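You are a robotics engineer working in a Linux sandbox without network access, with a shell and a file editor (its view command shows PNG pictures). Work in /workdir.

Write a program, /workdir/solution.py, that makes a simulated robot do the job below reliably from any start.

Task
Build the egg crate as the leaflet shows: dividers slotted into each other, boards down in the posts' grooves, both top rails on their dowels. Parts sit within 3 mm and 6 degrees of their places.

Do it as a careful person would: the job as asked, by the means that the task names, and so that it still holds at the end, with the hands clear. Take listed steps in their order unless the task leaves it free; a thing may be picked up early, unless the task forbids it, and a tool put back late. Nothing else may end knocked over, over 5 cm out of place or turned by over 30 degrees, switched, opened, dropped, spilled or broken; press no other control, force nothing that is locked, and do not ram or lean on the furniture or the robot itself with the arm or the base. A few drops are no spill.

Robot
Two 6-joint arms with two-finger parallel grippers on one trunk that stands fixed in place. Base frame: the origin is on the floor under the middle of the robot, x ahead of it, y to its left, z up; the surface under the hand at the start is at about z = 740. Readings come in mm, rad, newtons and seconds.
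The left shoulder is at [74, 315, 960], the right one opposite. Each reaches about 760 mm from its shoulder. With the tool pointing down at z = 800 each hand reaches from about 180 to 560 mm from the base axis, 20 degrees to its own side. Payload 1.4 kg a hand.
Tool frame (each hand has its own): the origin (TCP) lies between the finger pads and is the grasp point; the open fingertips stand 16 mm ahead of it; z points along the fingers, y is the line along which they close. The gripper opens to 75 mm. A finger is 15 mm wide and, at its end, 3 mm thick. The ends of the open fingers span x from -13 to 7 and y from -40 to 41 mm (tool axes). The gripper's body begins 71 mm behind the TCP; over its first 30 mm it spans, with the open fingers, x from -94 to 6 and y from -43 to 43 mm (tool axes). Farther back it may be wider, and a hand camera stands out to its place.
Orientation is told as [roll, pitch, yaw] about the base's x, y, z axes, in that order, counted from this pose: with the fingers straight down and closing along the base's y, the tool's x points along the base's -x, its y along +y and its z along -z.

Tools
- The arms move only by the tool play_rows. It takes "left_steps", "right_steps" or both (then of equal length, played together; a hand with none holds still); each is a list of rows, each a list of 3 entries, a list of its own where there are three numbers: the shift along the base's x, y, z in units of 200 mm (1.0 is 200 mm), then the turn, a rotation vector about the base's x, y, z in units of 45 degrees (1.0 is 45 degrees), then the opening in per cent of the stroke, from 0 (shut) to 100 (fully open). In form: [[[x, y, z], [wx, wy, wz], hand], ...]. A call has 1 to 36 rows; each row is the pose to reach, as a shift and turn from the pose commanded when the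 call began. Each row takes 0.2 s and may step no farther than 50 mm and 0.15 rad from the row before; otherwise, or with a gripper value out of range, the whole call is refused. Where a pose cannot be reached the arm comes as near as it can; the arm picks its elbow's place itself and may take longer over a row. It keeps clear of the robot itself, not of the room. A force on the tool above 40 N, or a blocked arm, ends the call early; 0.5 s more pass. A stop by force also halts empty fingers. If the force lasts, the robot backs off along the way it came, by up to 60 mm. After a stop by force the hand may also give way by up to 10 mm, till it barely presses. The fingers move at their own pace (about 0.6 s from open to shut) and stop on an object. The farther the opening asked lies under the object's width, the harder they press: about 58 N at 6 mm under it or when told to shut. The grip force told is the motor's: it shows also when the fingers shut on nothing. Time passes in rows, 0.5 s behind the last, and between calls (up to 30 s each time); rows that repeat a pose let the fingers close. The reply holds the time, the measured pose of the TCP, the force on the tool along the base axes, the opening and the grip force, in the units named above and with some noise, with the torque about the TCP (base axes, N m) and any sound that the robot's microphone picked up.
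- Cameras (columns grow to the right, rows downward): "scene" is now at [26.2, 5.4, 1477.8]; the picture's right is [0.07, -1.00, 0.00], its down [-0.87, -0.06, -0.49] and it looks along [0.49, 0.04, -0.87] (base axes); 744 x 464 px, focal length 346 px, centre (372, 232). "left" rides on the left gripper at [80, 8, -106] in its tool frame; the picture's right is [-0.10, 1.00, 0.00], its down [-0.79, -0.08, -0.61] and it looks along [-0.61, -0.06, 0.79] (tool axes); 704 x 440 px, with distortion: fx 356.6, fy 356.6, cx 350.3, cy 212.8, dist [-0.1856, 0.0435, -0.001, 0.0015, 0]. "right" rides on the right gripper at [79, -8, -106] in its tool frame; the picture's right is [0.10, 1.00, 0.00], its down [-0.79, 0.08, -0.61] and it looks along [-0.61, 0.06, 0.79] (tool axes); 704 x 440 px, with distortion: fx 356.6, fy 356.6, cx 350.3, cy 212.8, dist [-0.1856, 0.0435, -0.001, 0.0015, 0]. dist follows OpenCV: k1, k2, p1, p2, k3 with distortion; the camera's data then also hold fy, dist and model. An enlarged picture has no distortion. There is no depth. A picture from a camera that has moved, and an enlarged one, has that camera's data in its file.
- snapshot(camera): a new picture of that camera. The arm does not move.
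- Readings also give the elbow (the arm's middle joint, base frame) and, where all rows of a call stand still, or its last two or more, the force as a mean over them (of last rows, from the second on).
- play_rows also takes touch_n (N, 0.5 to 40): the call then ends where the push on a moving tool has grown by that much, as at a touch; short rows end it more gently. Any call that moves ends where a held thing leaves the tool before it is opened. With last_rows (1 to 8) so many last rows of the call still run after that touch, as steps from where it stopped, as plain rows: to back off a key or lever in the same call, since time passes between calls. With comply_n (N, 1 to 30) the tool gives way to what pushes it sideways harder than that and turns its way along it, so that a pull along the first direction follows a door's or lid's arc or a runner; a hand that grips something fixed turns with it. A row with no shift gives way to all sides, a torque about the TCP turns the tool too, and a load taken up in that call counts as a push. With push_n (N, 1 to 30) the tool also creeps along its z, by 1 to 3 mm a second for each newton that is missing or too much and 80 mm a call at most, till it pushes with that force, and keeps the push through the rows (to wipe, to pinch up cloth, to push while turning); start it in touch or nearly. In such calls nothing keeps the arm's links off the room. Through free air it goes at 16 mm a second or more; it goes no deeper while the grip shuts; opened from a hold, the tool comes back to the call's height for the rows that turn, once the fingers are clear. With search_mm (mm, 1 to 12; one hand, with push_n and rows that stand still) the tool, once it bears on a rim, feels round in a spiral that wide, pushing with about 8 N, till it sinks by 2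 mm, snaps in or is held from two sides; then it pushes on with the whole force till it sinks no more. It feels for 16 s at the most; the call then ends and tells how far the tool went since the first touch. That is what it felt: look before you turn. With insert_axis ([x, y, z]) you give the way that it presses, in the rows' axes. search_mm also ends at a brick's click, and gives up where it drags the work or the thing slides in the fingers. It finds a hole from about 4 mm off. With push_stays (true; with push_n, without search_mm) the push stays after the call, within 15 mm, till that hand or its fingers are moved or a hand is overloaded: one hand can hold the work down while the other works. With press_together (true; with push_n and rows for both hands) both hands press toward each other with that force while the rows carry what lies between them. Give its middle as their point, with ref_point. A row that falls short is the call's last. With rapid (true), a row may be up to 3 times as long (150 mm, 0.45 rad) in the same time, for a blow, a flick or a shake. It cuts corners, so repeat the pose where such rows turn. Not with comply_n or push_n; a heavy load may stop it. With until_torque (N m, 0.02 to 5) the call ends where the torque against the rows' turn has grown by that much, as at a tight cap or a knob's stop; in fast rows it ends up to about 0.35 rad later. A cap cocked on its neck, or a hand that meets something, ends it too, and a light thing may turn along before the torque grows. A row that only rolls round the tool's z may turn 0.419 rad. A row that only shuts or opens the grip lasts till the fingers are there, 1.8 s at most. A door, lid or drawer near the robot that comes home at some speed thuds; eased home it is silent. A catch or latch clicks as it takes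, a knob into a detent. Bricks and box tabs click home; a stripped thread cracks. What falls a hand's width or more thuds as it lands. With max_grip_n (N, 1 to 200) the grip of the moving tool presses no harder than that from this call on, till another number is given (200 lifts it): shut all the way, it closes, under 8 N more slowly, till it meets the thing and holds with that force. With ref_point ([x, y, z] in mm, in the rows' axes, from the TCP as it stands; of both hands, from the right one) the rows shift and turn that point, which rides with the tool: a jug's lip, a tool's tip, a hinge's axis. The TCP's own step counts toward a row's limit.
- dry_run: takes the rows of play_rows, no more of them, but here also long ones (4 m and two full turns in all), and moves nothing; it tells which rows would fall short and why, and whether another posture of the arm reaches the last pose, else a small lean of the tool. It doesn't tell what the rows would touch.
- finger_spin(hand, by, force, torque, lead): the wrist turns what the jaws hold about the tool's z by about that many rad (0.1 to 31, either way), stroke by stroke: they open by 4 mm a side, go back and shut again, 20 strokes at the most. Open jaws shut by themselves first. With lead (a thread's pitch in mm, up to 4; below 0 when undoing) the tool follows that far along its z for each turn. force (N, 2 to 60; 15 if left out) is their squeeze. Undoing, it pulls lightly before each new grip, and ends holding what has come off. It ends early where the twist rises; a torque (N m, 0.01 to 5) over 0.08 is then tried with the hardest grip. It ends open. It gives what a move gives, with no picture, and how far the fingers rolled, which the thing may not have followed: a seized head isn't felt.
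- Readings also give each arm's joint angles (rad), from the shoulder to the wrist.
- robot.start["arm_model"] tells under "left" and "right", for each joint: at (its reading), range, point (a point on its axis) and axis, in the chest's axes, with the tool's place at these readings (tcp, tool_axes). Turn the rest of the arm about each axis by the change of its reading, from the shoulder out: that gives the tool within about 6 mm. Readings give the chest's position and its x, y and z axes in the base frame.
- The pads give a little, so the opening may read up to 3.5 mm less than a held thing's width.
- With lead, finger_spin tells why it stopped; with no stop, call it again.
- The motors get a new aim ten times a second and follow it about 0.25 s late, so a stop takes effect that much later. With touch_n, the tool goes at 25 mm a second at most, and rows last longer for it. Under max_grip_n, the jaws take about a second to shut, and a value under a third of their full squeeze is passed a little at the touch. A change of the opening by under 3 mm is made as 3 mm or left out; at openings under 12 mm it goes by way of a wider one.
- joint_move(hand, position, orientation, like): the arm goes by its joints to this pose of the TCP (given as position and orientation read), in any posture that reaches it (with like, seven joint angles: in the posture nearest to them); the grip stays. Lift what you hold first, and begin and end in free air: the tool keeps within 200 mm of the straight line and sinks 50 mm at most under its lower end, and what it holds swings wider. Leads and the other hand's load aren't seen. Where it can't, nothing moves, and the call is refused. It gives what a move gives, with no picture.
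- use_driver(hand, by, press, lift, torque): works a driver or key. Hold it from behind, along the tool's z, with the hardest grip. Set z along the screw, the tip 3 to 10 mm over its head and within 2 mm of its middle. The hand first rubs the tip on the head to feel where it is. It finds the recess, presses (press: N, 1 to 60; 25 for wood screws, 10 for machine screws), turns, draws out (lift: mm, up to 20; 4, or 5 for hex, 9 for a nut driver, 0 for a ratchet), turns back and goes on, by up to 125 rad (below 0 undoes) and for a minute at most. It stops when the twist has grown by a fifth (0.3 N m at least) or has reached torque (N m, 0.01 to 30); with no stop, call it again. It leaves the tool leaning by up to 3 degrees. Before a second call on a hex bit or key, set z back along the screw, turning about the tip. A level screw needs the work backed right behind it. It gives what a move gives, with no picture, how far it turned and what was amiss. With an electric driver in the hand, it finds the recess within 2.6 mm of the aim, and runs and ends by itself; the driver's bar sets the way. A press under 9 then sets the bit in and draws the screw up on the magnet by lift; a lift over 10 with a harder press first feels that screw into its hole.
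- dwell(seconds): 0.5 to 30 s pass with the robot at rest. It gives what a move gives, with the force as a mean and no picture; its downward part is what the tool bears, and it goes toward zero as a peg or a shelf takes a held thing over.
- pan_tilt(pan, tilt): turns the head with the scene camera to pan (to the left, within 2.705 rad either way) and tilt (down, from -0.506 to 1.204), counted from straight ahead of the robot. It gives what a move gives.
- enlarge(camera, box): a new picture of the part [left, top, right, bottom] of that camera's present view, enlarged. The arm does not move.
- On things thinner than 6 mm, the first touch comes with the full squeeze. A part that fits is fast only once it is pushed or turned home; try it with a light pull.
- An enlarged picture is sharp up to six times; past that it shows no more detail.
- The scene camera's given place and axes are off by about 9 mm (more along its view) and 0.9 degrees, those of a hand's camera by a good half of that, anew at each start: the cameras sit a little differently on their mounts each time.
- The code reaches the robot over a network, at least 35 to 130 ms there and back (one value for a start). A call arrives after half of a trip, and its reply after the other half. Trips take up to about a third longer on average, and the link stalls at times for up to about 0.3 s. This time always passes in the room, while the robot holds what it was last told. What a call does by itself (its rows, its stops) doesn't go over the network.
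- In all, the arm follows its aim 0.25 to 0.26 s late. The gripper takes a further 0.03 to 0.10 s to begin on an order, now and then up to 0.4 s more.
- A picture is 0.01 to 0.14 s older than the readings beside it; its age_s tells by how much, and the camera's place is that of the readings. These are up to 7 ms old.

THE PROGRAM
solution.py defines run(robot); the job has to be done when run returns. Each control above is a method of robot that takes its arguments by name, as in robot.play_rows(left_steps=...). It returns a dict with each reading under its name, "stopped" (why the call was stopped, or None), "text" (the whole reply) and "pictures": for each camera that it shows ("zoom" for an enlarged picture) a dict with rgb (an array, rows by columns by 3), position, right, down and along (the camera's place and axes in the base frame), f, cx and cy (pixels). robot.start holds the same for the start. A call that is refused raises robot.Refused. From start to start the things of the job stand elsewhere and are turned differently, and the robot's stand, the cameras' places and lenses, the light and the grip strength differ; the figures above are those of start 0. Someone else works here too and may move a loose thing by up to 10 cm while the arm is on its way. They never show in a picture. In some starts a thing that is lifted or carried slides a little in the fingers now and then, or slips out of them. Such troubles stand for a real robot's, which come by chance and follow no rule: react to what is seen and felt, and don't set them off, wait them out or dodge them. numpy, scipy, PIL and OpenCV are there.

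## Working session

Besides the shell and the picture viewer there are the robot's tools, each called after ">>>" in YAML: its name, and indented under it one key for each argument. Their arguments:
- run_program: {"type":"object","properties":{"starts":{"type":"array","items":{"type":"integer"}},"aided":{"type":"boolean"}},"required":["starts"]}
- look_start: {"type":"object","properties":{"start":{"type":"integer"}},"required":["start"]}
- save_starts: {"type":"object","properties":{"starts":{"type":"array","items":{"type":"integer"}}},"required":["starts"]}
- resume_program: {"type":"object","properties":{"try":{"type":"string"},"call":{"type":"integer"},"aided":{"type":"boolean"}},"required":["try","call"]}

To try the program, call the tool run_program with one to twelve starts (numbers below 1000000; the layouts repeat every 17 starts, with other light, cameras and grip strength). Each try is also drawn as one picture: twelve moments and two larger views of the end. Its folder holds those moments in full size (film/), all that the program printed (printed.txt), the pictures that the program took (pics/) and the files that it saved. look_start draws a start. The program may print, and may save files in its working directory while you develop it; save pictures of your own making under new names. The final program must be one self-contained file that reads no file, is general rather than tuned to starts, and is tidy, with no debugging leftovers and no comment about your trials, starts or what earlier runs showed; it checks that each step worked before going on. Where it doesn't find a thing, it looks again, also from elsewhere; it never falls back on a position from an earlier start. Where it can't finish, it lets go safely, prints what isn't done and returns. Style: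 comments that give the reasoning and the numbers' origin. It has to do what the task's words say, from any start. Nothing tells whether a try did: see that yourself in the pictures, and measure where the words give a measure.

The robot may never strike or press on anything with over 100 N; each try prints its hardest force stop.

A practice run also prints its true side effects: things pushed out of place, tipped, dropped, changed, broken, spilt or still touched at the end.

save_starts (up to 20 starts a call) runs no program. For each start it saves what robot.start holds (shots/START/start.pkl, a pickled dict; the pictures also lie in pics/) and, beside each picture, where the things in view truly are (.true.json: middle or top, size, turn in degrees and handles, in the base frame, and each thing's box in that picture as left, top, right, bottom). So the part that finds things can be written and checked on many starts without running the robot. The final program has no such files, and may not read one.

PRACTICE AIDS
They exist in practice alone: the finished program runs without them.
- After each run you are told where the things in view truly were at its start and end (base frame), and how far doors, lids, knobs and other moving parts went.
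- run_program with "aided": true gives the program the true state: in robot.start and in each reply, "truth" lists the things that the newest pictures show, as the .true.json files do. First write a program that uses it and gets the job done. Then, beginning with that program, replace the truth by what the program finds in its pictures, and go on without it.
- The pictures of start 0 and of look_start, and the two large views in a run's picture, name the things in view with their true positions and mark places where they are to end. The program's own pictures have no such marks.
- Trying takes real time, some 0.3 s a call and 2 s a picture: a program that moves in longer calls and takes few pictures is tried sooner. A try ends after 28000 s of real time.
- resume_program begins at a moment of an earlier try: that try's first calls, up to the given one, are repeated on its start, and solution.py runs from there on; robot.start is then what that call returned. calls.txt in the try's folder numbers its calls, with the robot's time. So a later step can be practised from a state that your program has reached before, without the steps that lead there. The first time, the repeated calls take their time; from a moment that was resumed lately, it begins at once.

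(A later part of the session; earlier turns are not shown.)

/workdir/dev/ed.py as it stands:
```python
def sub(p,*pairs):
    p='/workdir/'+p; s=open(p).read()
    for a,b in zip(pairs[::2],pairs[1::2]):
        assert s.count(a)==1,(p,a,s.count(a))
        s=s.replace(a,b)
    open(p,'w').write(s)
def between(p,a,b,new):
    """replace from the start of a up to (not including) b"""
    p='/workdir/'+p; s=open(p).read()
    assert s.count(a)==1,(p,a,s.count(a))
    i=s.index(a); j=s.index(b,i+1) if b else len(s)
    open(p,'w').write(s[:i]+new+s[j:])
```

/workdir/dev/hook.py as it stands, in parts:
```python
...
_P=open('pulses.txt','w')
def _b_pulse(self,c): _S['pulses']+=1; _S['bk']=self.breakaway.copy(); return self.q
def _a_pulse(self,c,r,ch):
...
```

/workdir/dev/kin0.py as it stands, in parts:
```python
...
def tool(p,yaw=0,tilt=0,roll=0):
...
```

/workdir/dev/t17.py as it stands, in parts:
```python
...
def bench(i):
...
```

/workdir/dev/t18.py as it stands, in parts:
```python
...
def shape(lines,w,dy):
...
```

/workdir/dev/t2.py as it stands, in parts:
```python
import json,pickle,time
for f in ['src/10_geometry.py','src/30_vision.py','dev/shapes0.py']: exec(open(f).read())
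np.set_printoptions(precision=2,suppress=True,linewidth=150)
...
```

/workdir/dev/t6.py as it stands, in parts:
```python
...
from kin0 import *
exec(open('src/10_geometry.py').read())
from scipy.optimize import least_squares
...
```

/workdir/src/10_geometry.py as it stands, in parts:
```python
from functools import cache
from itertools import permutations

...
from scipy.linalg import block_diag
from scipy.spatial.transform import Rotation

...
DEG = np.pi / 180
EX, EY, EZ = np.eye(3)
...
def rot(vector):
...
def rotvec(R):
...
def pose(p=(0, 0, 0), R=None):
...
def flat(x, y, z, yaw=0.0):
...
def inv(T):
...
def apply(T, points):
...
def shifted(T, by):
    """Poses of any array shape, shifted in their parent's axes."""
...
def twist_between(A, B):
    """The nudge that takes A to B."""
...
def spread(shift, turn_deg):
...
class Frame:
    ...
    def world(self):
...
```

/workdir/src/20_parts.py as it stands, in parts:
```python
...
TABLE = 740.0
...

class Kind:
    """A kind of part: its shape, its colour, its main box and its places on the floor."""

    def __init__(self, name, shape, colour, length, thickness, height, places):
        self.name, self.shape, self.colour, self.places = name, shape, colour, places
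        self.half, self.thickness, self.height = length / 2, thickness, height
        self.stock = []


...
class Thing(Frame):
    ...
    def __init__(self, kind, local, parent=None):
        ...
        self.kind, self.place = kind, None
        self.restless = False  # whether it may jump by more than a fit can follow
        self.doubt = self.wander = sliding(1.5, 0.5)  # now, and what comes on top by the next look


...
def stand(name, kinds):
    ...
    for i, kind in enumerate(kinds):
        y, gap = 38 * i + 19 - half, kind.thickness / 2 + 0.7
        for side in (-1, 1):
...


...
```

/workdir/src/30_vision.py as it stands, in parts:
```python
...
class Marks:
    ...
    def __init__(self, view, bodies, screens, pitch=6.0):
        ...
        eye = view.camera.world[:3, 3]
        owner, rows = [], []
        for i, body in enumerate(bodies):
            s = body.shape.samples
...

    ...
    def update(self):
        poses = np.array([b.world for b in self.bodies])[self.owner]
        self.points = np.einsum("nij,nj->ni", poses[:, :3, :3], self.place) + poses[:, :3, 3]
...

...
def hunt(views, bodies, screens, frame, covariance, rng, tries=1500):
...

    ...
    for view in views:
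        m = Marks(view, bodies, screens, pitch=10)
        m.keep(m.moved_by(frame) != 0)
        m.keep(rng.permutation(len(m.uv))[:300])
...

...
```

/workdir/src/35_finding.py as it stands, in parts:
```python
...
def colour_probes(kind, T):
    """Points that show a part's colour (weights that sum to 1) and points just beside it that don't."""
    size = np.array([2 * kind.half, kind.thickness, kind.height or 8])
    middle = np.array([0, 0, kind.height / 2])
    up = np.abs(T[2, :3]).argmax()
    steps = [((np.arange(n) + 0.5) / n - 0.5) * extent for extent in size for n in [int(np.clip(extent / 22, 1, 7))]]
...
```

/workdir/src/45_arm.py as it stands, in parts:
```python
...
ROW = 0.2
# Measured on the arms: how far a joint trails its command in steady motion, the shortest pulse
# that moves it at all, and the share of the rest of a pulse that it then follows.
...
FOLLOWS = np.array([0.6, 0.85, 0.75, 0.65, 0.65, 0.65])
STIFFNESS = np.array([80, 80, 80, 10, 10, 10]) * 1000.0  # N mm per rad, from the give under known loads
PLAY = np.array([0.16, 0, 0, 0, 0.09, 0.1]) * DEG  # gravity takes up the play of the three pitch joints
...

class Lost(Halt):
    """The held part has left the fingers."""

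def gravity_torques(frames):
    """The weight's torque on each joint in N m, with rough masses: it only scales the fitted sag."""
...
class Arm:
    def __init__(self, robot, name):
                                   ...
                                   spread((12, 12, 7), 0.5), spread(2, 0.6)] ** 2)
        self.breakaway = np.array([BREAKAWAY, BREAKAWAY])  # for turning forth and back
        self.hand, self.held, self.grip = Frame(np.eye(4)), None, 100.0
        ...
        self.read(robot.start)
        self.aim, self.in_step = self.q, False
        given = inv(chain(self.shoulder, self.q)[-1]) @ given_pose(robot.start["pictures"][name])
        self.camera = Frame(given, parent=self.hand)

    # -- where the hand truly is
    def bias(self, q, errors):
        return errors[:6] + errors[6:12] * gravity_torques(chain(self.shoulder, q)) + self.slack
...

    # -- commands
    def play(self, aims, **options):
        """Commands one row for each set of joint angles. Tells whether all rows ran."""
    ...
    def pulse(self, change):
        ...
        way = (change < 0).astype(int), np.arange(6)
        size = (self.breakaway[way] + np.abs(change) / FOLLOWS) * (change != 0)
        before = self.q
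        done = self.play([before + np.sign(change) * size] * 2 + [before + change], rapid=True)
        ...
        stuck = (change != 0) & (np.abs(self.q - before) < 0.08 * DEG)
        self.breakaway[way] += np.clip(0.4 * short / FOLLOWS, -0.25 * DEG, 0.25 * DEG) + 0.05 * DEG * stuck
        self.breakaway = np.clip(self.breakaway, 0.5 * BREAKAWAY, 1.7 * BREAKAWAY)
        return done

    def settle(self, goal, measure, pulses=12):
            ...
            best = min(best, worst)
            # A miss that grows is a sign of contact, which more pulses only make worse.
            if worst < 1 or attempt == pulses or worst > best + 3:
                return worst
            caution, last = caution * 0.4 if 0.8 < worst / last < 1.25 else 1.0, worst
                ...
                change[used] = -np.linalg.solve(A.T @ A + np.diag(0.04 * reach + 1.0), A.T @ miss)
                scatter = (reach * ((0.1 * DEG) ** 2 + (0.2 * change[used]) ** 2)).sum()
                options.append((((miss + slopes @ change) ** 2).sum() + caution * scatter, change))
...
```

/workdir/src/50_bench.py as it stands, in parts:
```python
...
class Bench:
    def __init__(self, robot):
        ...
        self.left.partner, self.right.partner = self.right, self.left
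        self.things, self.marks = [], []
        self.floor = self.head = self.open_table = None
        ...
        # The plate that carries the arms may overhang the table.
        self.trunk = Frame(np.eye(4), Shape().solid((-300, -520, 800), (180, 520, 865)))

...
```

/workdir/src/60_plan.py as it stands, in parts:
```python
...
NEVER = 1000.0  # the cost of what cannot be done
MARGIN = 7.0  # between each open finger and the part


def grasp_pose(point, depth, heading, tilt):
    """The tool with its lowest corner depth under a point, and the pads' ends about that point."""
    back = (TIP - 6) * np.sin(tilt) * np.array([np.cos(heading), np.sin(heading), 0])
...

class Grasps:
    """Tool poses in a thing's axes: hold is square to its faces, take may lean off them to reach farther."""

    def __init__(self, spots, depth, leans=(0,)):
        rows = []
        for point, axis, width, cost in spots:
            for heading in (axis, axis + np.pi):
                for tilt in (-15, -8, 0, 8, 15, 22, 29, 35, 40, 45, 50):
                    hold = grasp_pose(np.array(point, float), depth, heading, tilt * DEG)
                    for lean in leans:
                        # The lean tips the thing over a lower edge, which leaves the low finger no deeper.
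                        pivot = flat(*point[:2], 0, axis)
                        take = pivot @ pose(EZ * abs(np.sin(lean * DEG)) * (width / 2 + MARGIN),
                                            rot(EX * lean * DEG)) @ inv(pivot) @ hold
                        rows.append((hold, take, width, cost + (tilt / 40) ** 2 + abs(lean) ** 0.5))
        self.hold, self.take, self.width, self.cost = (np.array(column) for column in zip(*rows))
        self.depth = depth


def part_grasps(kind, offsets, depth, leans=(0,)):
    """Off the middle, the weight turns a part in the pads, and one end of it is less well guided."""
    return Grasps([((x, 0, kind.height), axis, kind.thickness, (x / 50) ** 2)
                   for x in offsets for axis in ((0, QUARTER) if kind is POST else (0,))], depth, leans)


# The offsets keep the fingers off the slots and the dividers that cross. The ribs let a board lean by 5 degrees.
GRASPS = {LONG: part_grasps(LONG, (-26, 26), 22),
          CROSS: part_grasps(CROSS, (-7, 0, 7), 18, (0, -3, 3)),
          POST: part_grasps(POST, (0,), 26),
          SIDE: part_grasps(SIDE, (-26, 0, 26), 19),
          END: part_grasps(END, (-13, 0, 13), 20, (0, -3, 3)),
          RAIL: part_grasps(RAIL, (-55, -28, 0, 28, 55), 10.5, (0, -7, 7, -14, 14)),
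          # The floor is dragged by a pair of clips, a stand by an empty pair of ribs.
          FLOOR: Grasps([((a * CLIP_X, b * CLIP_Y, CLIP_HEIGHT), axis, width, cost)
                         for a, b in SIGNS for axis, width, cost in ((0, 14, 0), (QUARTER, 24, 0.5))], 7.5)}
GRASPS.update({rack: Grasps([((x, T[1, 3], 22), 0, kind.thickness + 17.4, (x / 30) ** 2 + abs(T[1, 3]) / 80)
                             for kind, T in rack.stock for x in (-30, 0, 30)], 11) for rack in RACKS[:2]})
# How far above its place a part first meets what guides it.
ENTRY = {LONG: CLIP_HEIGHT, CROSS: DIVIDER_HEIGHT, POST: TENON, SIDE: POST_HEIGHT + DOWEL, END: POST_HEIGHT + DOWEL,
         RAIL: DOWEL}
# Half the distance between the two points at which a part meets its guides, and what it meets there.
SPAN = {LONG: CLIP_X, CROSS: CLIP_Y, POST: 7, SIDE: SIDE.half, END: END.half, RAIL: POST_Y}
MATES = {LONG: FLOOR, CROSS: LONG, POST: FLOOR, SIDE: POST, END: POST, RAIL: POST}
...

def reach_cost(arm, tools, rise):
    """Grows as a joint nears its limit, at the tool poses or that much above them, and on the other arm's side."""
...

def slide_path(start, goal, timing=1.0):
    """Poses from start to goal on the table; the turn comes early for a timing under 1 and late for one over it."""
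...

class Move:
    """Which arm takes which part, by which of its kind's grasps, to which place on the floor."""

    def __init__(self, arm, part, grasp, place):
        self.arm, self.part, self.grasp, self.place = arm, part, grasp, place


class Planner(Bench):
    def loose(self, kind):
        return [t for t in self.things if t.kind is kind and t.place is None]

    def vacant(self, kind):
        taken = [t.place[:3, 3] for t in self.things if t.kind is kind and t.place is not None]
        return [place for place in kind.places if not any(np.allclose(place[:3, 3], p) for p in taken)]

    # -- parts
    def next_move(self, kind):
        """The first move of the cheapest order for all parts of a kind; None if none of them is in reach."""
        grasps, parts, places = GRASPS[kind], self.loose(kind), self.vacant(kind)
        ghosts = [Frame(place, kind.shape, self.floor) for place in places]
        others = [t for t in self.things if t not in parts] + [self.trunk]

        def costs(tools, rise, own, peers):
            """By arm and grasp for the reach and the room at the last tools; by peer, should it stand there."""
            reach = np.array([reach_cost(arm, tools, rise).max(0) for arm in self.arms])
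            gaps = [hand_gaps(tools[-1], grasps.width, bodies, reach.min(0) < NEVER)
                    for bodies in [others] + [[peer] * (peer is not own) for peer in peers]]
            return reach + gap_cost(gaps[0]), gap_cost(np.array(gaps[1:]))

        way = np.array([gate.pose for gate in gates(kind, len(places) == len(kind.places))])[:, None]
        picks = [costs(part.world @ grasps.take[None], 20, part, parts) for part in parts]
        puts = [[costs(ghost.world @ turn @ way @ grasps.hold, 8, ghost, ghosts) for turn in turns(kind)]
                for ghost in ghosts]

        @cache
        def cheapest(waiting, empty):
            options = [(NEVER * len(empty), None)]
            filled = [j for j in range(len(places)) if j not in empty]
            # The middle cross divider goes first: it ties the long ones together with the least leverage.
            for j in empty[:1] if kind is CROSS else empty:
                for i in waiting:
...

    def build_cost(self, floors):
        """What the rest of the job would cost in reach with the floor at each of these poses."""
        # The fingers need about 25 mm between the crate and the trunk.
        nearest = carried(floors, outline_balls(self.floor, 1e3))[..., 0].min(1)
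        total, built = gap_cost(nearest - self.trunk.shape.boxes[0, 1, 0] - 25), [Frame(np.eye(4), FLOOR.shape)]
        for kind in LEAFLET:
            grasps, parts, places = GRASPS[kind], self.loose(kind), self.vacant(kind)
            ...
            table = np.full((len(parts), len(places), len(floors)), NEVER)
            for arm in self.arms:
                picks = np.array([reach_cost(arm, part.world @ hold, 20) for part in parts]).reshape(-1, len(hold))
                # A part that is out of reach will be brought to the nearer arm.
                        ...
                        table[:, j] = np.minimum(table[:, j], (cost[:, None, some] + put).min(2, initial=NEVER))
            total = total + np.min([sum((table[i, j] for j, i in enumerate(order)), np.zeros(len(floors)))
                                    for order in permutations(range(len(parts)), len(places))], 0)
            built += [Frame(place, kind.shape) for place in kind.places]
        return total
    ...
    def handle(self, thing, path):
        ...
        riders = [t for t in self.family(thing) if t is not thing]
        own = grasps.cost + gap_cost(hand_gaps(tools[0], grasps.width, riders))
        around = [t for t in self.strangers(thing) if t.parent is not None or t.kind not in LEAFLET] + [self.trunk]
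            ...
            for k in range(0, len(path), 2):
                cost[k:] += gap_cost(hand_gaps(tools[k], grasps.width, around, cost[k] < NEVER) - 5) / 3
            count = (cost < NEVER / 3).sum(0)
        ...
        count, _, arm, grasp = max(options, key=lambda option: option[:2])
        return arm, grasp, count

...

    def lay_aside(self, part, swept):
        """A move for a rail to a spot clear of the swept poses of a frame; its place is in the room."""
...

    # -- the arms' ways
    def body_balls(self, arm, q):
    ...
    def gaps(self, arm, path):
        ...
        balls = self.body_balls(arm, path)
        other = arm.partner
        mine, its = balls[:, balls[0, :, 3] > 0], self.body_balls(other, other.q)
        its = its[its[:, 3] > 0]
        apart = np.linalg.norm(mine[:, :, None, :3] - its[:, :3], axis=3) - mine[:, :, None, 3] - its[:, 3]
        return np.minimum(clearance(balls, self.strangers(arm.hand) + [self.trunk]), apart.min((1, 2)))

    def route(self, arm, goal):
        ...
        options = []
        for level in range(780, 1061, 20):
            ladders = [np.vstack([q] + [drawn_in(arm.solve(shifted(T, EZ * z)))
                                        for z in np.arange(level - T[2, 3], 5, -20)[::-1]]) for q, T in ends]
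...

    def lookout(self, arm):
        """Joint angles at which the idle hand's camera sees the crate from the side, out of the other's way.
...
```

View /workdir/dev/a.png

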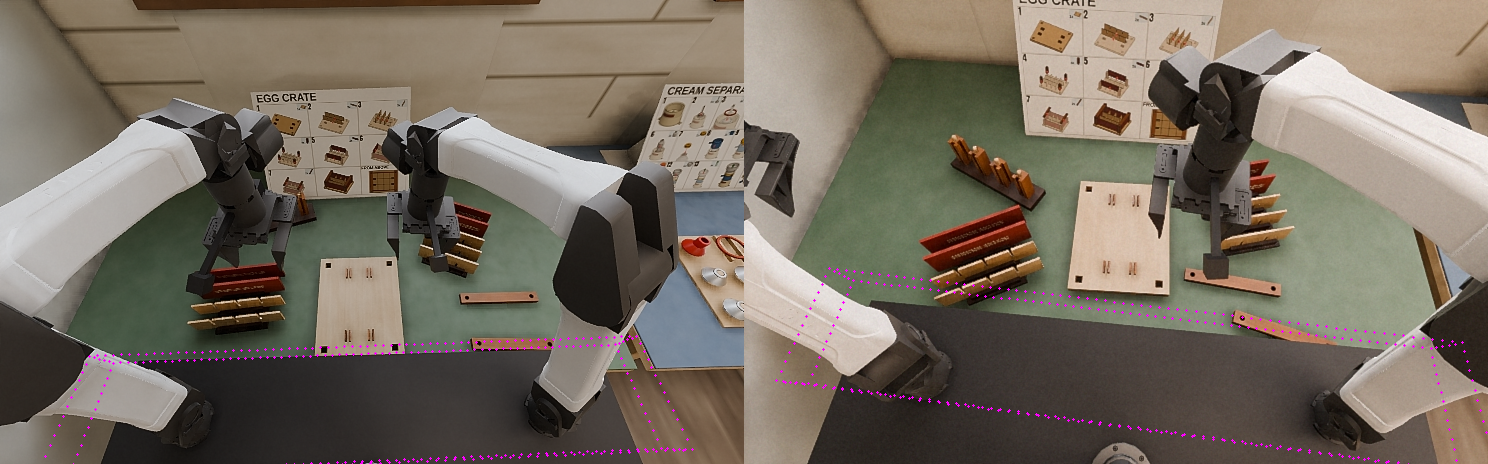

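```bash
cd /workdir && export OMP_NUM_THREADS=1 && mkdir -p dev/bak && cp -r src dev/bak/src_020 && cat > dev/e1.py <<'EOF'
exec(open('/workdir/dev/ed.py').read())
A='src/45_arm.py'
between(A,'# Measured on the arms','STIFFNESS =','''# Measured on the arms: how far a joint trails its command in steady motion; the shortest pulse that
# moves it at all, forth and back, with what each N m of load adds to that; the share of the rest
# of a pulse that it then follows, and how much that scatters.
TRAIL = np.array([0.42, 1.5, 0.9, 1.35, 1.15, 0.7]) * DEG
BREAKAWAY = np.array([[0.7, 0.28, 0.85, 1.34, 1.26, 0.91], [0.7, 0.1, 1.4, 1.46, 1.26, 0.91]]) * DEG
LOAD_FRICTION, LOAD_HELP = np.array([[0, 0.19, 0, 0.14, 0, 0], [0, 0.05, 0, 0.22, 0, 0]]) * DEG
FOLLOWS = np.array([0.85, 1.0, 0.77, 0.78, 0.74, 0.73])
SCATTER = np.array([0.07, 0.11, 0.16, 0.16, 0.13, 0.1]) * DEG
''')
between(A,'class Lost(Halt)','def gravity_torques','')
sub(A,'self.breakaway = np.array([BREAKAWAY, BREAKAWAY])  # for turning forth and back','self.stickiness = np.zeros((2, 6))  # what this arm needs beyond BREAKAWAY',
'''                self.aim, self.in_step = self.q, False
                return False
''','''                self.aim, self.in_step = self.q, False
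            if "left the tool" in (reply["stopped"] or "") or self.has_lost() or self.partner.has_lost():
                raise Halt("a part has slipped out of the fingers")
            if reply["stopped"]:
                return False
''',
'''    # -- commands
''','''    def has_lost(self):
        """The thinnest part reads 3 mm between the pads."""
        return self.held is not None and self.width < 1.2

    # -- commands
''',
'''        size = (self.breakaway[way] + np.abs(change) / FOLLOWS) * (change != 0)
''','''        load = gravity_torques(chain(self.shoulder, self.q))
        breakaway = (BREAKAWAY + self.stickiness)[way] + LOAD_FRICTION * np.abs(load) - LOAD_HELP * load * np.sign(change)
        size = breakaway + np.abs(change) / FOLLOWS
''',
'''        self.breakaway[way] += np.clip(0.4 * short / FOLLOWS, -0.25 * DEG, 0.25 * DEG) + 0.05 * DEG * stuck
        self.breakaway = np.clip(self.breakaway, 0.5 * BREAKAWAY, 1.7 * BREAKAWAY)
''','''        self.stickiness[way] += np.clip(0.35 * short / FOLLOWS, -0.2 * DEG, 0.2 * DEG) + 0.05 * DEG * stuck
        self.stickiness = np.clip(self.stickiness, -0.6 * DEG, 0.8 * DEG)
''',
'''            # A miss that grows is a sign of contact, which more pulses only make worse.
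            if worst < 1 or attempt == pulses or worst > best + 3:
''','''            # A miss that has grown and stays is a sign of contact, which more pulses only make worse.
            if worst < 1 or attempt == pulses or min(worst, last) > best + 3 and attempt:
''',
'(reach * ((0.1 * DEG) ** 2 +','(reach * (SCATTER[used] ** 2 +')
sub('dev/hook.py',"_S['bk']=self.breakaway.copy()","_S['bk']=self.stickiness.copy()")
sub('src/10_geometry.py','from itertools import permutations','from itertools import permutations, product',
'from scipy.spatial.transform','from scipy.spatial.distance import cdist\nfrom scipy.spatial.transform')
sub('src/30_vision.py','''        m = Marks(view, bodies, screens, pitch=10)
''','''        m = Marks(view, bodies, screens, pitch=10)
''','''        owner, rows = [], []
''','''        owner, rows = [np.zeros(0, int)], [np.zeros((0, 14))]
''','poses = np.array([b.world for b in self.bodies])[self.owner]','poses = np.reshape([b.world for b in self.bodies], (-1, 4, 4))[self.owner]')
EOF
python3 dev/e1.py && cat > dev/t22.py <<'EOF'
__name__='x'; exec(open('/workdir/dev/t17.py').read())
# where is the plate's edge? from head and hand pictures of the starts
for i in (15,7,3,0):
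    b=bench(i); p=b.robot.start['pictures']['scene']; v=View(p,Frame(given_pose(p)))
    g=v.rgb.astype(float); out=[]
    for z in (840,855,865):
        xs=np.arange(120,230,1.); r=[]
        for y in (-100,0,100):
            c=v.read(v.rgb,v.project(np.c_[xs,np.full_like(xs,y),np.full_like(xs,z)])).astype(float); d=np.abs(np.diff(c,axis=0)).sum(1); r.append(xs[np.argmax(d>.5*d.max())])
        out.append(np.median(r))
    print(i,out)
EOF
python3 dev/t22.py; grep -n "plate\|trunk" dev/*.py | grep -v "^dev/t2[12]" | head -5
```

```text
15 [np.float64(169.0), np.float64(165.0), np.float64(163.0)]
7 [np.float64(152.0), np.float64(149.0), np.float64(147.0)]
3 [np.float64(205.0), np.float64(201.0), np.float64(198.0)]
0 [np.float64(127.0), np.float64(157.0), np.float64(155.0)]
dev/t13.py:3:print('plate',v.on_level([(106/.8*744/704,279/.8*744/704),(490/.8*744/704,280/.8*744/704)],865),p['position'])
```

```bash
cd /workdir && export OMP_NUM_THREADS=1 && cat > dev/e2.py <<'EOF'
exec(open('/workdir/dev/ed.py').read())
K='src/20_parts.py'
sub(K,'''        self.half, self.thickness, self.height = length / 2, thickness, height
        self.stock = []
''','''        self.size, self.stock = np.array([length, thickness, height], float), []
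        self.middle = pose(EZ * height / 2)

    def alike(self):
        """The poses in which the main box fills the same room."""
        return [self.middle @ pose(R=R) @ inv(self.middle) for R in SQUARE_TURNS
                if np.allclose(np.abs(R) @ self.size, self.size)]
''','kind.thickness / 2 + 0.7','kind.size[1] / 2 + 0.7',
'''class Kind:
''','''SQUARE_TURNS = Rotation.create_group("O").as_matrix().round()  # the 24 ways in which a box can lie


class Kind:
''',
'''        self.restless = False  # whether it may jump by more than a fit can follow
''','''        self.restless = False  # whether it may jump by more than a fit can follow
        self.fallen = False
''')
F='src/35_finding.py'
sub(F,'''    size = np.array([2 * kind.half, kind.thickness, kind.height or 8])
    middle = np.array([0, 0, kind.height / 2])
''','''    size, middle = np.where(kind.size, kind.size, 8), kind.middle[:3, 3]
''')
P='src/60_plan.py'
between(P,'class Grasps:','# How far above its place','''class Grasps:
    """Tool poses in a thing's axes, each with the width gripped, the opening before that, its depth and a cost.

    hold is square to the faces; take may slant off them to reach farther, and the pads then square the thing up."""

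    def __init__(self, *columns):
        self.columns = self.hold, self.take, self.width, self.opening, self.depth, self.cost = columns

    def __getitem__(self, which):
        return Grasps(*(column[which] for column in self.columns))

    def square(self):
        return self[np.abs(self.take - self.hold).max((1, 2)) < 1e-6]


def grasps_at(spots, leans=(0,), skews=(0,), tilts=(-15, -8, 0, 8, 15, 22, 29, 35, 40, 45, 50)):
    """A spot is (frame, height, width, depth, cost): the pads close along the frame's y on what stands there."""
    rows = []
    for (frame, height, width, depth, cost), lean, skew in product(spots, leans, skews):
        # At the height of a thing, a tilted finger is up to 30 mm wide.
        opening = round((width + 30 * abs(np.sin(skew * DEG))) / np.cos(skew * DEG) + 2 * MARGIN)
        rise = abs(np.sin(lean * DEG))
        if skew and opening > STROKE or rise * width > height / 2:
            continue
        # The lean tips the thing over a lower edge, which leaves the low finger no deeper.
        slant = pose(EZ * rise * opening / 2, rot(EZ * skew * DEG) @ rot(EX * lean * DEG))
        for heading, tilt in product((0, np.pi), tilts):
            hold = grasp_pose(height, depth, heading, tilt * DEG)
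            rows.append((frame @ hold, frame @ slant @ hold, width, min(opening, STROKE), depth,
                         cost + (tilt / 40) ** 2 + abs(lean) ** 0.5 + abs(skew) / 10))
    return Grasps(*(np.array(column) for column in zip(*rows)))


def part_grasps(kind, offsets, depth, leans=(0,)):
    """Off the middle, the weight turns a part in the pads, and one end of it is less well guided."""
    return grasps_at([(flat(x, 0, 0, axis), kind.size[2], kind.size[1], depth, (x / 50) ** 2)
                      for x in offsets for axis in ((0, QUARTER) if kind is POST else (0,))], leans)


@cache
def pinches(kind):
    """Every way to get hold of a part, however it lies; those for building are only a few of them."""
    spots = []
    for R in SQUARE_TURNS[SQUARE_TURNS[:, :, 0].sum(1) > 0]:
        length, width, height = np.abs(R.T) @ kind.size
        offsets = np.linspace(-1, 1, 2 * int(length / 50) + 1) * max(length / 2 - 12, 0)
        # On a thin board the fingertips go right down to the table.
        for x, depth in product(offsets if width <= BOARD_HEIGHT else (), (min(height + 0.5, 11), 18)):
            spots.append((kind.middle @ pose(R=R) @ pose((x, 0, -height / 2)), height, width, depth,
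                          (x / 60) ** 2 + (18 - depth) / 8))
    return grasps_at(spots, (0, -7, 7, -14, 14) if kind is RAIL else (0,), (0, -15, 15, -35, 35),
                     (-45, -30, -15, 0, 15, 30, 45, 55))


# The offsets keep the fingers off the slots and the dividers that cross. The ribs let a board lean by 5 degrees.
GRASPS = {LONG: part_grasps(LONG, (-26, 26), 22),
          CROSS: part_grasps(CROSS, (-7, 0, 7), 18, (0, -3, 3)),
          POST: part_grasps(POST, (0,), 26),
          SIDE: part_grasps(SIDE, (-26, 0, 26), 19),
          END: part_grasps(END, (-13, 0, 13), 20, (0, -3, 3)),
          RAIL: part_grasps(RAIL, (-55, -28, 0, 28, 55), 10.5, (0, -7, 7, -14, 14)),
          # The floor is dragged by a pair of clips, a stand by an empty pair of ribs.
          FLOOR: grasps_at([(flat(a * CLIP_X, b * CLIP_Y, 0, axis), CLIP_HEIGHT, width, 7.5, cost)
                            for a, b in SIGNS for axis, width, cost in ((0, 14, 0), (QUARTER, 24, 0.5))])}
GRASPS.update({rack: grasps_at([(flat(x, T[1, 3], 0), 22, kind.size[1] + 17.4, 11, (x / 30) ** 2 + abs(T[1, 3]) / 80)
                                for kind, T in rack.stock for x in (-30, 0, 30)]) for rack in RACKS[:2]})
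''')
between(P,'def grasp_pose(','class Grasps:','''@cache
def grasp_pose(height, depth, heading, tilt):
    """The tool with its lowest corner depth under a height, and the pads' ends about the z axis."""
    back = (TIP - 6) * np.sin(tilt) * np.array([np.cos(heading), np.sin(heading), 0])
    return tool_pose(EZ * (height + TIP * np.cos(tilt) + 7 * abs(np.sin(tilt)) - depth) - back, heading, tilt)


''')
sub(P,'SIDE: SIDE.half, END: END.half,','SIDE: SIDE.size[0] / 2, END: END.size[0] / 2,')
between(P,'def reach_cost(','def slide_path(','''def reach_cost(arm, tools, rise, spare=2 * DEG):
    """Grows as a joint nears its limit, at the tool poses or that much above them, and on the other arm's side."""
    room = np.minimum(*(headroom(joints_for(arm.shoulder, shifted(tools, EZ * z)) - arm.errors[:6]) for z in (0, rise)))
    across = np.maximum(-arm.side * tools[..., 1, 3] / 90 - 1, 0)
    return np.where(room > spare, 2 * np.maximum(1 - room / (25 * DEG), 0) ** 2 + across ** 2, NEVER)


def gap_cost(gap):
    return np.where(gap > 2, 3 * np.maximum(1 - gap / 12, 0) ** 2, NEVER)


def hand_gaps(tools, openings, bodies, which=True):
    """The open gripper's clearance from the table and the bodies at each tool pose (at those in which only)."""
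    gaps = np.full(len(tools), 30.0)
    for opening in np.unique(openings):
        some = (openings == opening) & which
        if some.any():
            gaps[some] = clearance(carried(tools[some], gripper_balls(opening)), bodies, table=TABLE - 2)
    return gaps


def apart(balls, others):
    """The smallest gap between two sets of balls."""
    return (cdist(balls[:, :3], others[:, :3]) - balls[:, 3:] - others[:, 3]).min()


def oddness(kind, hold):
    """How unlike the grasps for building a hold is; 8 mm or 12 degrees from the nearest one count as 1."""
    D = inv(hold) @ GRASPS[kind].hold
    turn = np.linalg.norm(rotvec(D[:, :3, :3]), axis=1)
    return ((np.linalg.norm(D[:, :3, 3], axis=1) / 8) ** 2 + (turn / (12 * DEG)) ** 2).min()


def lying(part):
    """The pose on a level at height 0 in which a part lies on the side that now faces down most."""
    R = SQUARE_TURNS[(SQUARE_TURNS[:, 2] @ part.world[2, :3]).argmax()]
    return pose(EZ * np.abs(R[2]) @ part.kind.size / 2 * EZ, R) @ inv(part.kind.middle)


''')
sub(P,"pose(EZ * np.abs(R[2]) @ part.kind.size / 2 * EZ, R)","pose(EZ * (np.abs(R[2]) @ part.kind.size) / 2, R)")
between(P,'class Move:','    def build_cost(','''class Move:
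    """Which arm takes which part, by which grasp, and where to."""

    def __init__(self, arm, part, grasp, place=None):
        self.arm, self.part, self.grasp, self.place = arm, part, grasp, place


def cheapest_of(options):
    """Of (cost, anything) the one with the lowest cost; None in place of what cannot be done."""
    return min([(NEVER, None), *options], key=lambda option: option[0])


class Planner(Bench):
    def loose(self, kind):
        return [t for t in self.things if t.kind is kind and t.place is None]

    def vacant(self, kind):
        taken = [t.place[:3, 3] for t in self.things if t.kind is kind and t.place is not None]
        return [place for place in kind.places if not any(np.allclose(place[:3, 3], p) for p in taken)]

    def free_arms(self):
        return [arm for arm in self.arms if arm.held is None]

    def way_in(self, kind):
        return gates(kind, len(self.vacant(kind)) == len(kind.places))

    def entered(self, part):
        """The vacant place between whose guides a part stands, if any."""
        for place, turn in product(self.vacant(part.kind), turns(part.kind)):
            off = twist_between(self.floor.world @ place @ turn, part.world)
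            if (np.abs(off) < spread((8, 6, ENTRY[part.kind] - 2), 15)).all():
                return place @ turn
        return None

    # -- parts
    def next_move(self, parts):
        """The first move of the cheapest order for these parts of one kind; None if none of them is in reach."""
        kind = parts[0].kind
        grasps, places = GRASPS[kind], self.vacant(kind)
        ghosts = [Frame(place, kind.shape, self.floor) for place in places]
        others = [t for t in self.things if t not in parts] + [self.trunk]

        def costs(tools, rise, own, peers):
            """By arm and grasp for the reach and the room at the last tools; by peer, should it stand there."""
            reach = np.array([reach_cost(arm, tools, rise).max(0) for arm in self.arms])
            gaps = [hand_gaps(tools[-1], grasps.opening, bodies, reach.min(0) < NEVER)
                    for bodies in [others] + [[peer] * (peer is not own) for peer in peers]]
            return reach + gap_cost(gaps[0]), gap_cost(np.array(gaps[1:]))

        way = np.array([gate.pose for gate in self.way_in(kind)])[:, None]
        picks = [costs(part.world @ grasps.take[None], 20, part, parts) for part in parts]
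        puts = [[costs(ghost.world @ turn @ way @ grasps.hold, 8, ghost, ghosts) for turn in turns(kind)]
                for ghost in ghosts]

        @cache
        def cheapest(waiting, empty):
            options = [(NEVER * len(empty), None)]
            filled = [j for j in range(len(places)) if j not in empty]
            # The middle cross divider goes first: it ties the long ones together with the least leverage.
            for j, i in product(empty[:1] if kind is CROSS else empty, waiting):
                pick = grasps.cost + picks[i][0] + picks[i][1][list(waiting)].max(0)
                rest = cheapest(tuple(k for k in waiting if k != i), tuple(k for k in empty if k != j))[0]
                for turn, (put, blocked) in zip(turns(kind), puts[j]):
                    total = pick + put + blocked[filled].max(0, initial=0)
                    a, g = np.unravel_index(total.argmin(), total.shape)
                    if total[a, g] < NEVER:
                        options.append((total[a, g] + rest, Move(self.arms[a], parts[i], grasps[g], places[j] @ turn)))
            return min(options, key=lambda option: option[0])

        return cheapest(tuple(range(len(parts))), tuple(range(len(places))))[1]

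    def deliveries(self, arm, part, holds, openings, lenient=False):
        """The places that come next for a part, and by place and hold the cost of putting it there."""
        kind = part.kind
        places = [place @ turn for place in self.vacant(kind)[:1 if kind is CROSS else None] for turn in turns(kind)]
        way, costs = np.array([gate.pose for gate in self.way_in(kind)])[:, None], []
        for place in places:
            tools = self.floor.world @ place @ way @ holds
            cost = reach_cost(arm, tools, 8, (2 - 3 * lenient) * DEG).max(0)
            gaps = hand_gaps(tools[-1], openings, self.strangers(part) + [self.trunk], cost < NEVER)
            costs.append(cost + gap_cost(gaps + 4 * lenient))
        return places, np.array(costs)

    def pickings(self, part, count=6):
        """The cheapest few pinches of each free arm for a part as it lies, as (cost, move)."""
        grasps, around, options = pinches(part.kind), self.strangers(part) + [self.trunk], []
        tools = part.world @ grasps.take
        # The hand comes from above, and the pads can turn only what lies free under it.
        grasps, tools = grasps[tools[:, 2, 2] < -0.45], tools[tools[:, 2, 2] < -0.45]
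        for arm in self.free_arms():
            cost = grasps.cost + reach_cost(arm, tools, 20) + 3 * (1 + tools[:, 2, 2])
            found = []
            for some in np.array_split(np.argsort(cost)[:(cost < NEVER).sum()], 20):
                # The fingertips may touch what the part lies on.
                gaps = hand_gaps(tools[some] @ pose(-EZ * 4), grasps.opening[some], around + [part][:0])
                for g, gap in zip(some[gaps > 2], gaps[gaps > 2]):
                    held = tools[g] @ inv(grasps.hold[g])
                    rising = carried(np.array([shifted(held, EZ * z) for z in (6, 40, 80)]), outline_balls(part))
                    cost[g] += gap_cost(gap) + 6 * (clearance(rising, around, table=0).min() < 0)
                    found.append((cost[g], Move(arm, part, grasps[g])))
                if len(found) > 10 * count:
                    break
            options += sorted(found, key=lambda option: option[0])[:count]
        return options

    def fetch(self, part):
        """A move for a part that no grasp for building reaches: some pinch, to be followed by a handover if need be."""
        options = []
        for cost, move in self.pickings(part):
            hold, opening = move.grasp.hold, move.grasp.opening
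            direct = self.deliveries(move.arm, part, hold[None], opening)[1].min() + oddness(part.kind, hold)
            options.append((cost + min(direct, self.handover(move.arm, part, hold, opening)[0]), move))
        return cheapest_of(options)[1]

    def handover(self, giver, part, hold, opening):
        """(cost, move) for the other hand to take over a part in the air; the move's place is in the room."""
        taker, grasps, options = giver.partner, GRASPS[part.kind].square(), []
        backs = np.array([pose(-EZ * back) for back in (0, 30, HANDOVER_WAY)])
        mine = np.vstack(carried(hold @ backs, gripper_balls(opening)))
        gaps = np.array([apart(mine, np.vstack(carried(T @ backs, gripper_balls(o))))
                         for T, o in zip(grasps.hold, grasps.opening)])
        # Each hand may be 5 mm off in a posture that no picture has shown yet.
        worth = grasps.cost + gap_cost((gaps - 8) / 2) + self.deliveries(taker, part, grasps.hold, grasps.opening)[1].min(0)
        grasps, worth = grasps[worth < NEVER], worth[worth < NEVER]

        def strain(arm, tools):
            return sum(reach_cost(arm, tools @ back, 0) for back in backs[::2]) + 6 * (1 + tools[..., 2, 2]) ** 2

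        poses = np.array([pose((x, y, 925), R) for x in (330, 410) for y in (-70, 0, 70)
                          for R in HAND_TURNS @ hold[:3, :3].T]) @ inv(part.kind.middle)
        own = strain(giver, poses @ hold)
        poses, own = poses[own < NEVER], own[own < NEVER]
        total = own[:, None] + worth + strain(taker, poses[:, None] @ grasps.hold)
        for k, g in zip(*np.unravel_index(np.argsort(total, axis=None)[:150:3], total.shape)):
            hands, limbs = zip(*[(carried(T, gripper_balls(o)), arm_balls(arm.links(arm.solve(T)))) for arm, T, o in (
                (giver, poses[k] @ hold, opening), (taker, poses[k] @ grasps.hold[g], grasps.opening[g]))])
            everything = np.vstack([*hands, carried(poses[k], outline_balls(part))])
            gap = min(clearance(everything, self.strangers(part) + [self.trunk], enough=50),
                      apart(limbs[0], np.vstack([hands[1], limbs[1]])), apart(limbs[1], hands[0]))
            options.append((HANDOVER_COST + total[k, g] + gap_cost((gap - 20) / 2), Move(taker, part, grasps[g], poses[k])))
        return cheapest_of(options)

''')
sub(P,'around + [part][:0])','around)',
'''MARGIN = 7.0  # between each open finger and the part
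''','''MARGIN = 7.0  # between each open finger and the part
HANDOVER_COST, HANDOVER_WAY = 8.0, 80.0  # as against a poor hold; the straight way in and out of each hand
HAND_TURNS = np.array([rot(EZ * heading * DEG) @ rot(EX * lean * DEG) @ rot(-EY * tilt * DEG) @ DOWN
                       for heading in range(0, 360, 20) for lean in range(-60, 61, 20) for tilt in range(-20, 61, 20)])
''')
between(P,'            grasps, parts, places = GRASPS[kind], self.loose(kind), self.vacant(kind)\n            square','            total = total + np.min','''            grasps, parts, places = GRASPS[kind].square(), self.loose(kind), self.vacant(kind)
            table = np.full((len(parts), len(places), len(floors)), NEVER)
            for arm in self.arms:
                picks = np.reshape([reach_cost(arm, t.world @ grasps.hold, 20) for t in parts], (-1, len(grasps.hold)))
                # A part that is out of reach will be brought nearer.
                for pick, part in zip(picks, parts):
                    if pick.min() >= NEVER and part.world[1, 3] * arm.side > 0:
                        pick[:] = 0
                for (j, place), turn in product(enumerate(places if (picks < NEVER).any() else []), turns(kind)):
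                    tools = place @ turn @ grasps.hold
                    cost = picks + grasps.cost + gap_cost(hand_gaps(level @ tools, grasps.opening, built))
                    some = np.flatnonzero(cost.min(0) < NEVER)
                    put = reach_cost(arm, floors[:, None] @ tools[some], ENTRY[kind] + 10)
                    table[:, j] = np.minimum(table[:, j], (cost[:, None, some] + put).min(2, initial=NEVER))
''')
sub(P,'''        total, built = gap_cost(nearest - self.trunk.shape.boxes[0, 1, 0] - 25), [Frame(np.eye(4), FLOOR.shape)]
''','''        total, level = gap_cost(nearest - self.trunk.shape.boxes[0, 1, 0] - 30), pose(EZ * FLOOR_TOP)
        built = [Frame(level, FLOOR.shape)]
''','# The fingers need about 25 mm','# The fingers need about 30 mm','built += [Frame(place, kind.shape)','built += [Frame(level @ place, kind.shape)',
'hand_gaps(tools[0], grasps.width, riders)','hand_gaps(tools[0], grasps.opening, riders)',
'hand_gaps(tools[k], grasps.width, around,','hand_gaps(tools[k], grasps.opening, around,',
'''        for arm in self.arms:
            cost = np.maximum.accumulate''','''        for arm in self.free_arms():
            cost = np.maximum.accumulate''','return arm, grasp, count','return arm, grasps[grasp], count')
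between(P,'    def lay_aside(',"    # -- the arms' ways",'''    def lay_aside(self, part, pickings, swept=()):
        """Of (cost, move) the best one, with a place on the table that is clear of the swept frames."""
        around = self.strangers(part) + [self.trunk]
        spots = np.array([flat(x, y, TABLE, a * DEG) for x in range(200, 541, 20) for y in range(-600, 601, 30)
                          for a in range(0, 360, 15)]) @ lying(part)
        balls = carried(spots, outline_balls(part, 30))
        edge = on_grid(self.open_table, balls[..., :3]).min(1)
        spots, balls, edge = spots[edge > 20], balls[edge > 20], edge[edge > 20]
        room = clearance(balls, around + list(swept), table=0, enough=70)
        # Out to the side it is in no one's way later; under the trunk it could not be lifted again.
        worth = 3 * (1 - room / 70) ** 2 + 1.5 * (1 - np.minimum(edge / 60, 1)) - np.abs(spots[:, 1, 3]) / 300
        worth += np.linalg.norm((spots - part.world)[:, :2, 3], axis=1) / 400
        worth += NEVER * ((room < 25) | (balls[..., 0].min(1) < self.trunk.shape.boxes[0, 1, 0] + 15))
        options = []
        for cost, move in pickings:
            tools = spots @ move.grasp.hold
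            total = cost + worth + reach_cost(move.arm, tools, 40)
            for k in np.argsort(total)[:5]:
                gap = clearance(carried(tools[k], gripper_balls(move.grasp.opening)), around, table=0)
                options.append((total[k] + gap_cost(gap - 8), Move(move.arm, part, move.grasp, spots[k])))
        cost, move = cheapest_of(options)
        if cost > NEVER / 2:
            raise Halt(f"there is no room to lay the {part.name} aside")
        return move

''')
sub(P,'''        other = arm.partner
        mine, its = balls[:, balls[0, :, 3] > 0], self.body_balls(other, other.q)
        its = its[its[:, 3] > 0]
        apart = np.linalg.norm(mine[:, :, None, :3] - its[:, :3], axis=3) - mine[:, :, None, 3] - its[:, 3]
        return np.minimum(clearance(balls, self.strangers(arm.hand) + [self.trunk]), apart.min((1, 2)))
''','''        other = self.body_balls(arm.partner, arm.partner.q)
        return np.minimum(clearance(balls, self.strangers(arm.hand) + [self.trunk]), [apart(b, other) for b in balls])
''','''        for level in range(780, 1061, 20):
''','''        # A part that has fallen may stick up anywhere.
        for level in range(940 if self.missing else 780, 1061, 20):
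''')
between(P,'    def lookout(self',None,'''    def best_view(self, arm, tools, liking):
        """(cost, joint angles) for the best of these tool poses to take a picture from."""
        q = arm.solve(tools)
        gaps = clearance(self.body_balls(arm, q), self.strangers(arm.hand) + [self.trunk])
        cost = reach_cost(arm, tools, 0) + gap_cost(gaps - 15) - liking
        return cost.min(), q[cost.argmin()]

    def lookout(self, arm):
        """Joint angles at which the idle hand's camera sees the crate from the side, out of the other's way.

        The fingers leave only the top of its picture clear, which looks nearly along the tool."""
        azimuths, distances = np.array(list(product((90, 100, 110, 120), (290, 330)))).T
        tools = [tool_pose(apply(flat(*self.floor.world[:3, 3], away), (distance, 0, 250)), away + np.pi, 46 * DEG)
                 for away, distance in zip(arm.side * azimuths * DEG, distances)]
        return self.best_view(arm, np.array(tools), azimuths / 100 + distances / 200)[1]

    def overlook(self, spot, seen_along):
        """An arm and its joint angles for a picture of a spot, from another side than the pictures so far."""
        tools = np.array([tool_pose(spot, heading * DEG, tilt * DEG) @ pose(-EZ * 190 / np.cos(tilt * DEG))
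                          for heading in range(0, 360, 30) for tilt in (0, 15, 30, 45)])
        novelty = 4 * np.minimum(cdist(tools[:, :3, 2], seen_along).min(1), 0.7) - 4 * (1 + tools[:, 2, 2])
        cost, q, arm = min(((*self.best_view(arm, tools, novelty), arm) for arm in self.free_arms()),
                           key=lambda option: option[0])
        return arm, q
''')
B='src/50_bench.py'
sub(B,'(180, 520, 865)','(175, 520, 865)','self.things, self.marks = [], []','self.things, self.missing, self.marks = [], [], []')
EOF
python3 dev/e2.py && grep -n "\.half\|\.thickness\|kind\.height" src/*.py
```

```text
(no output)
```

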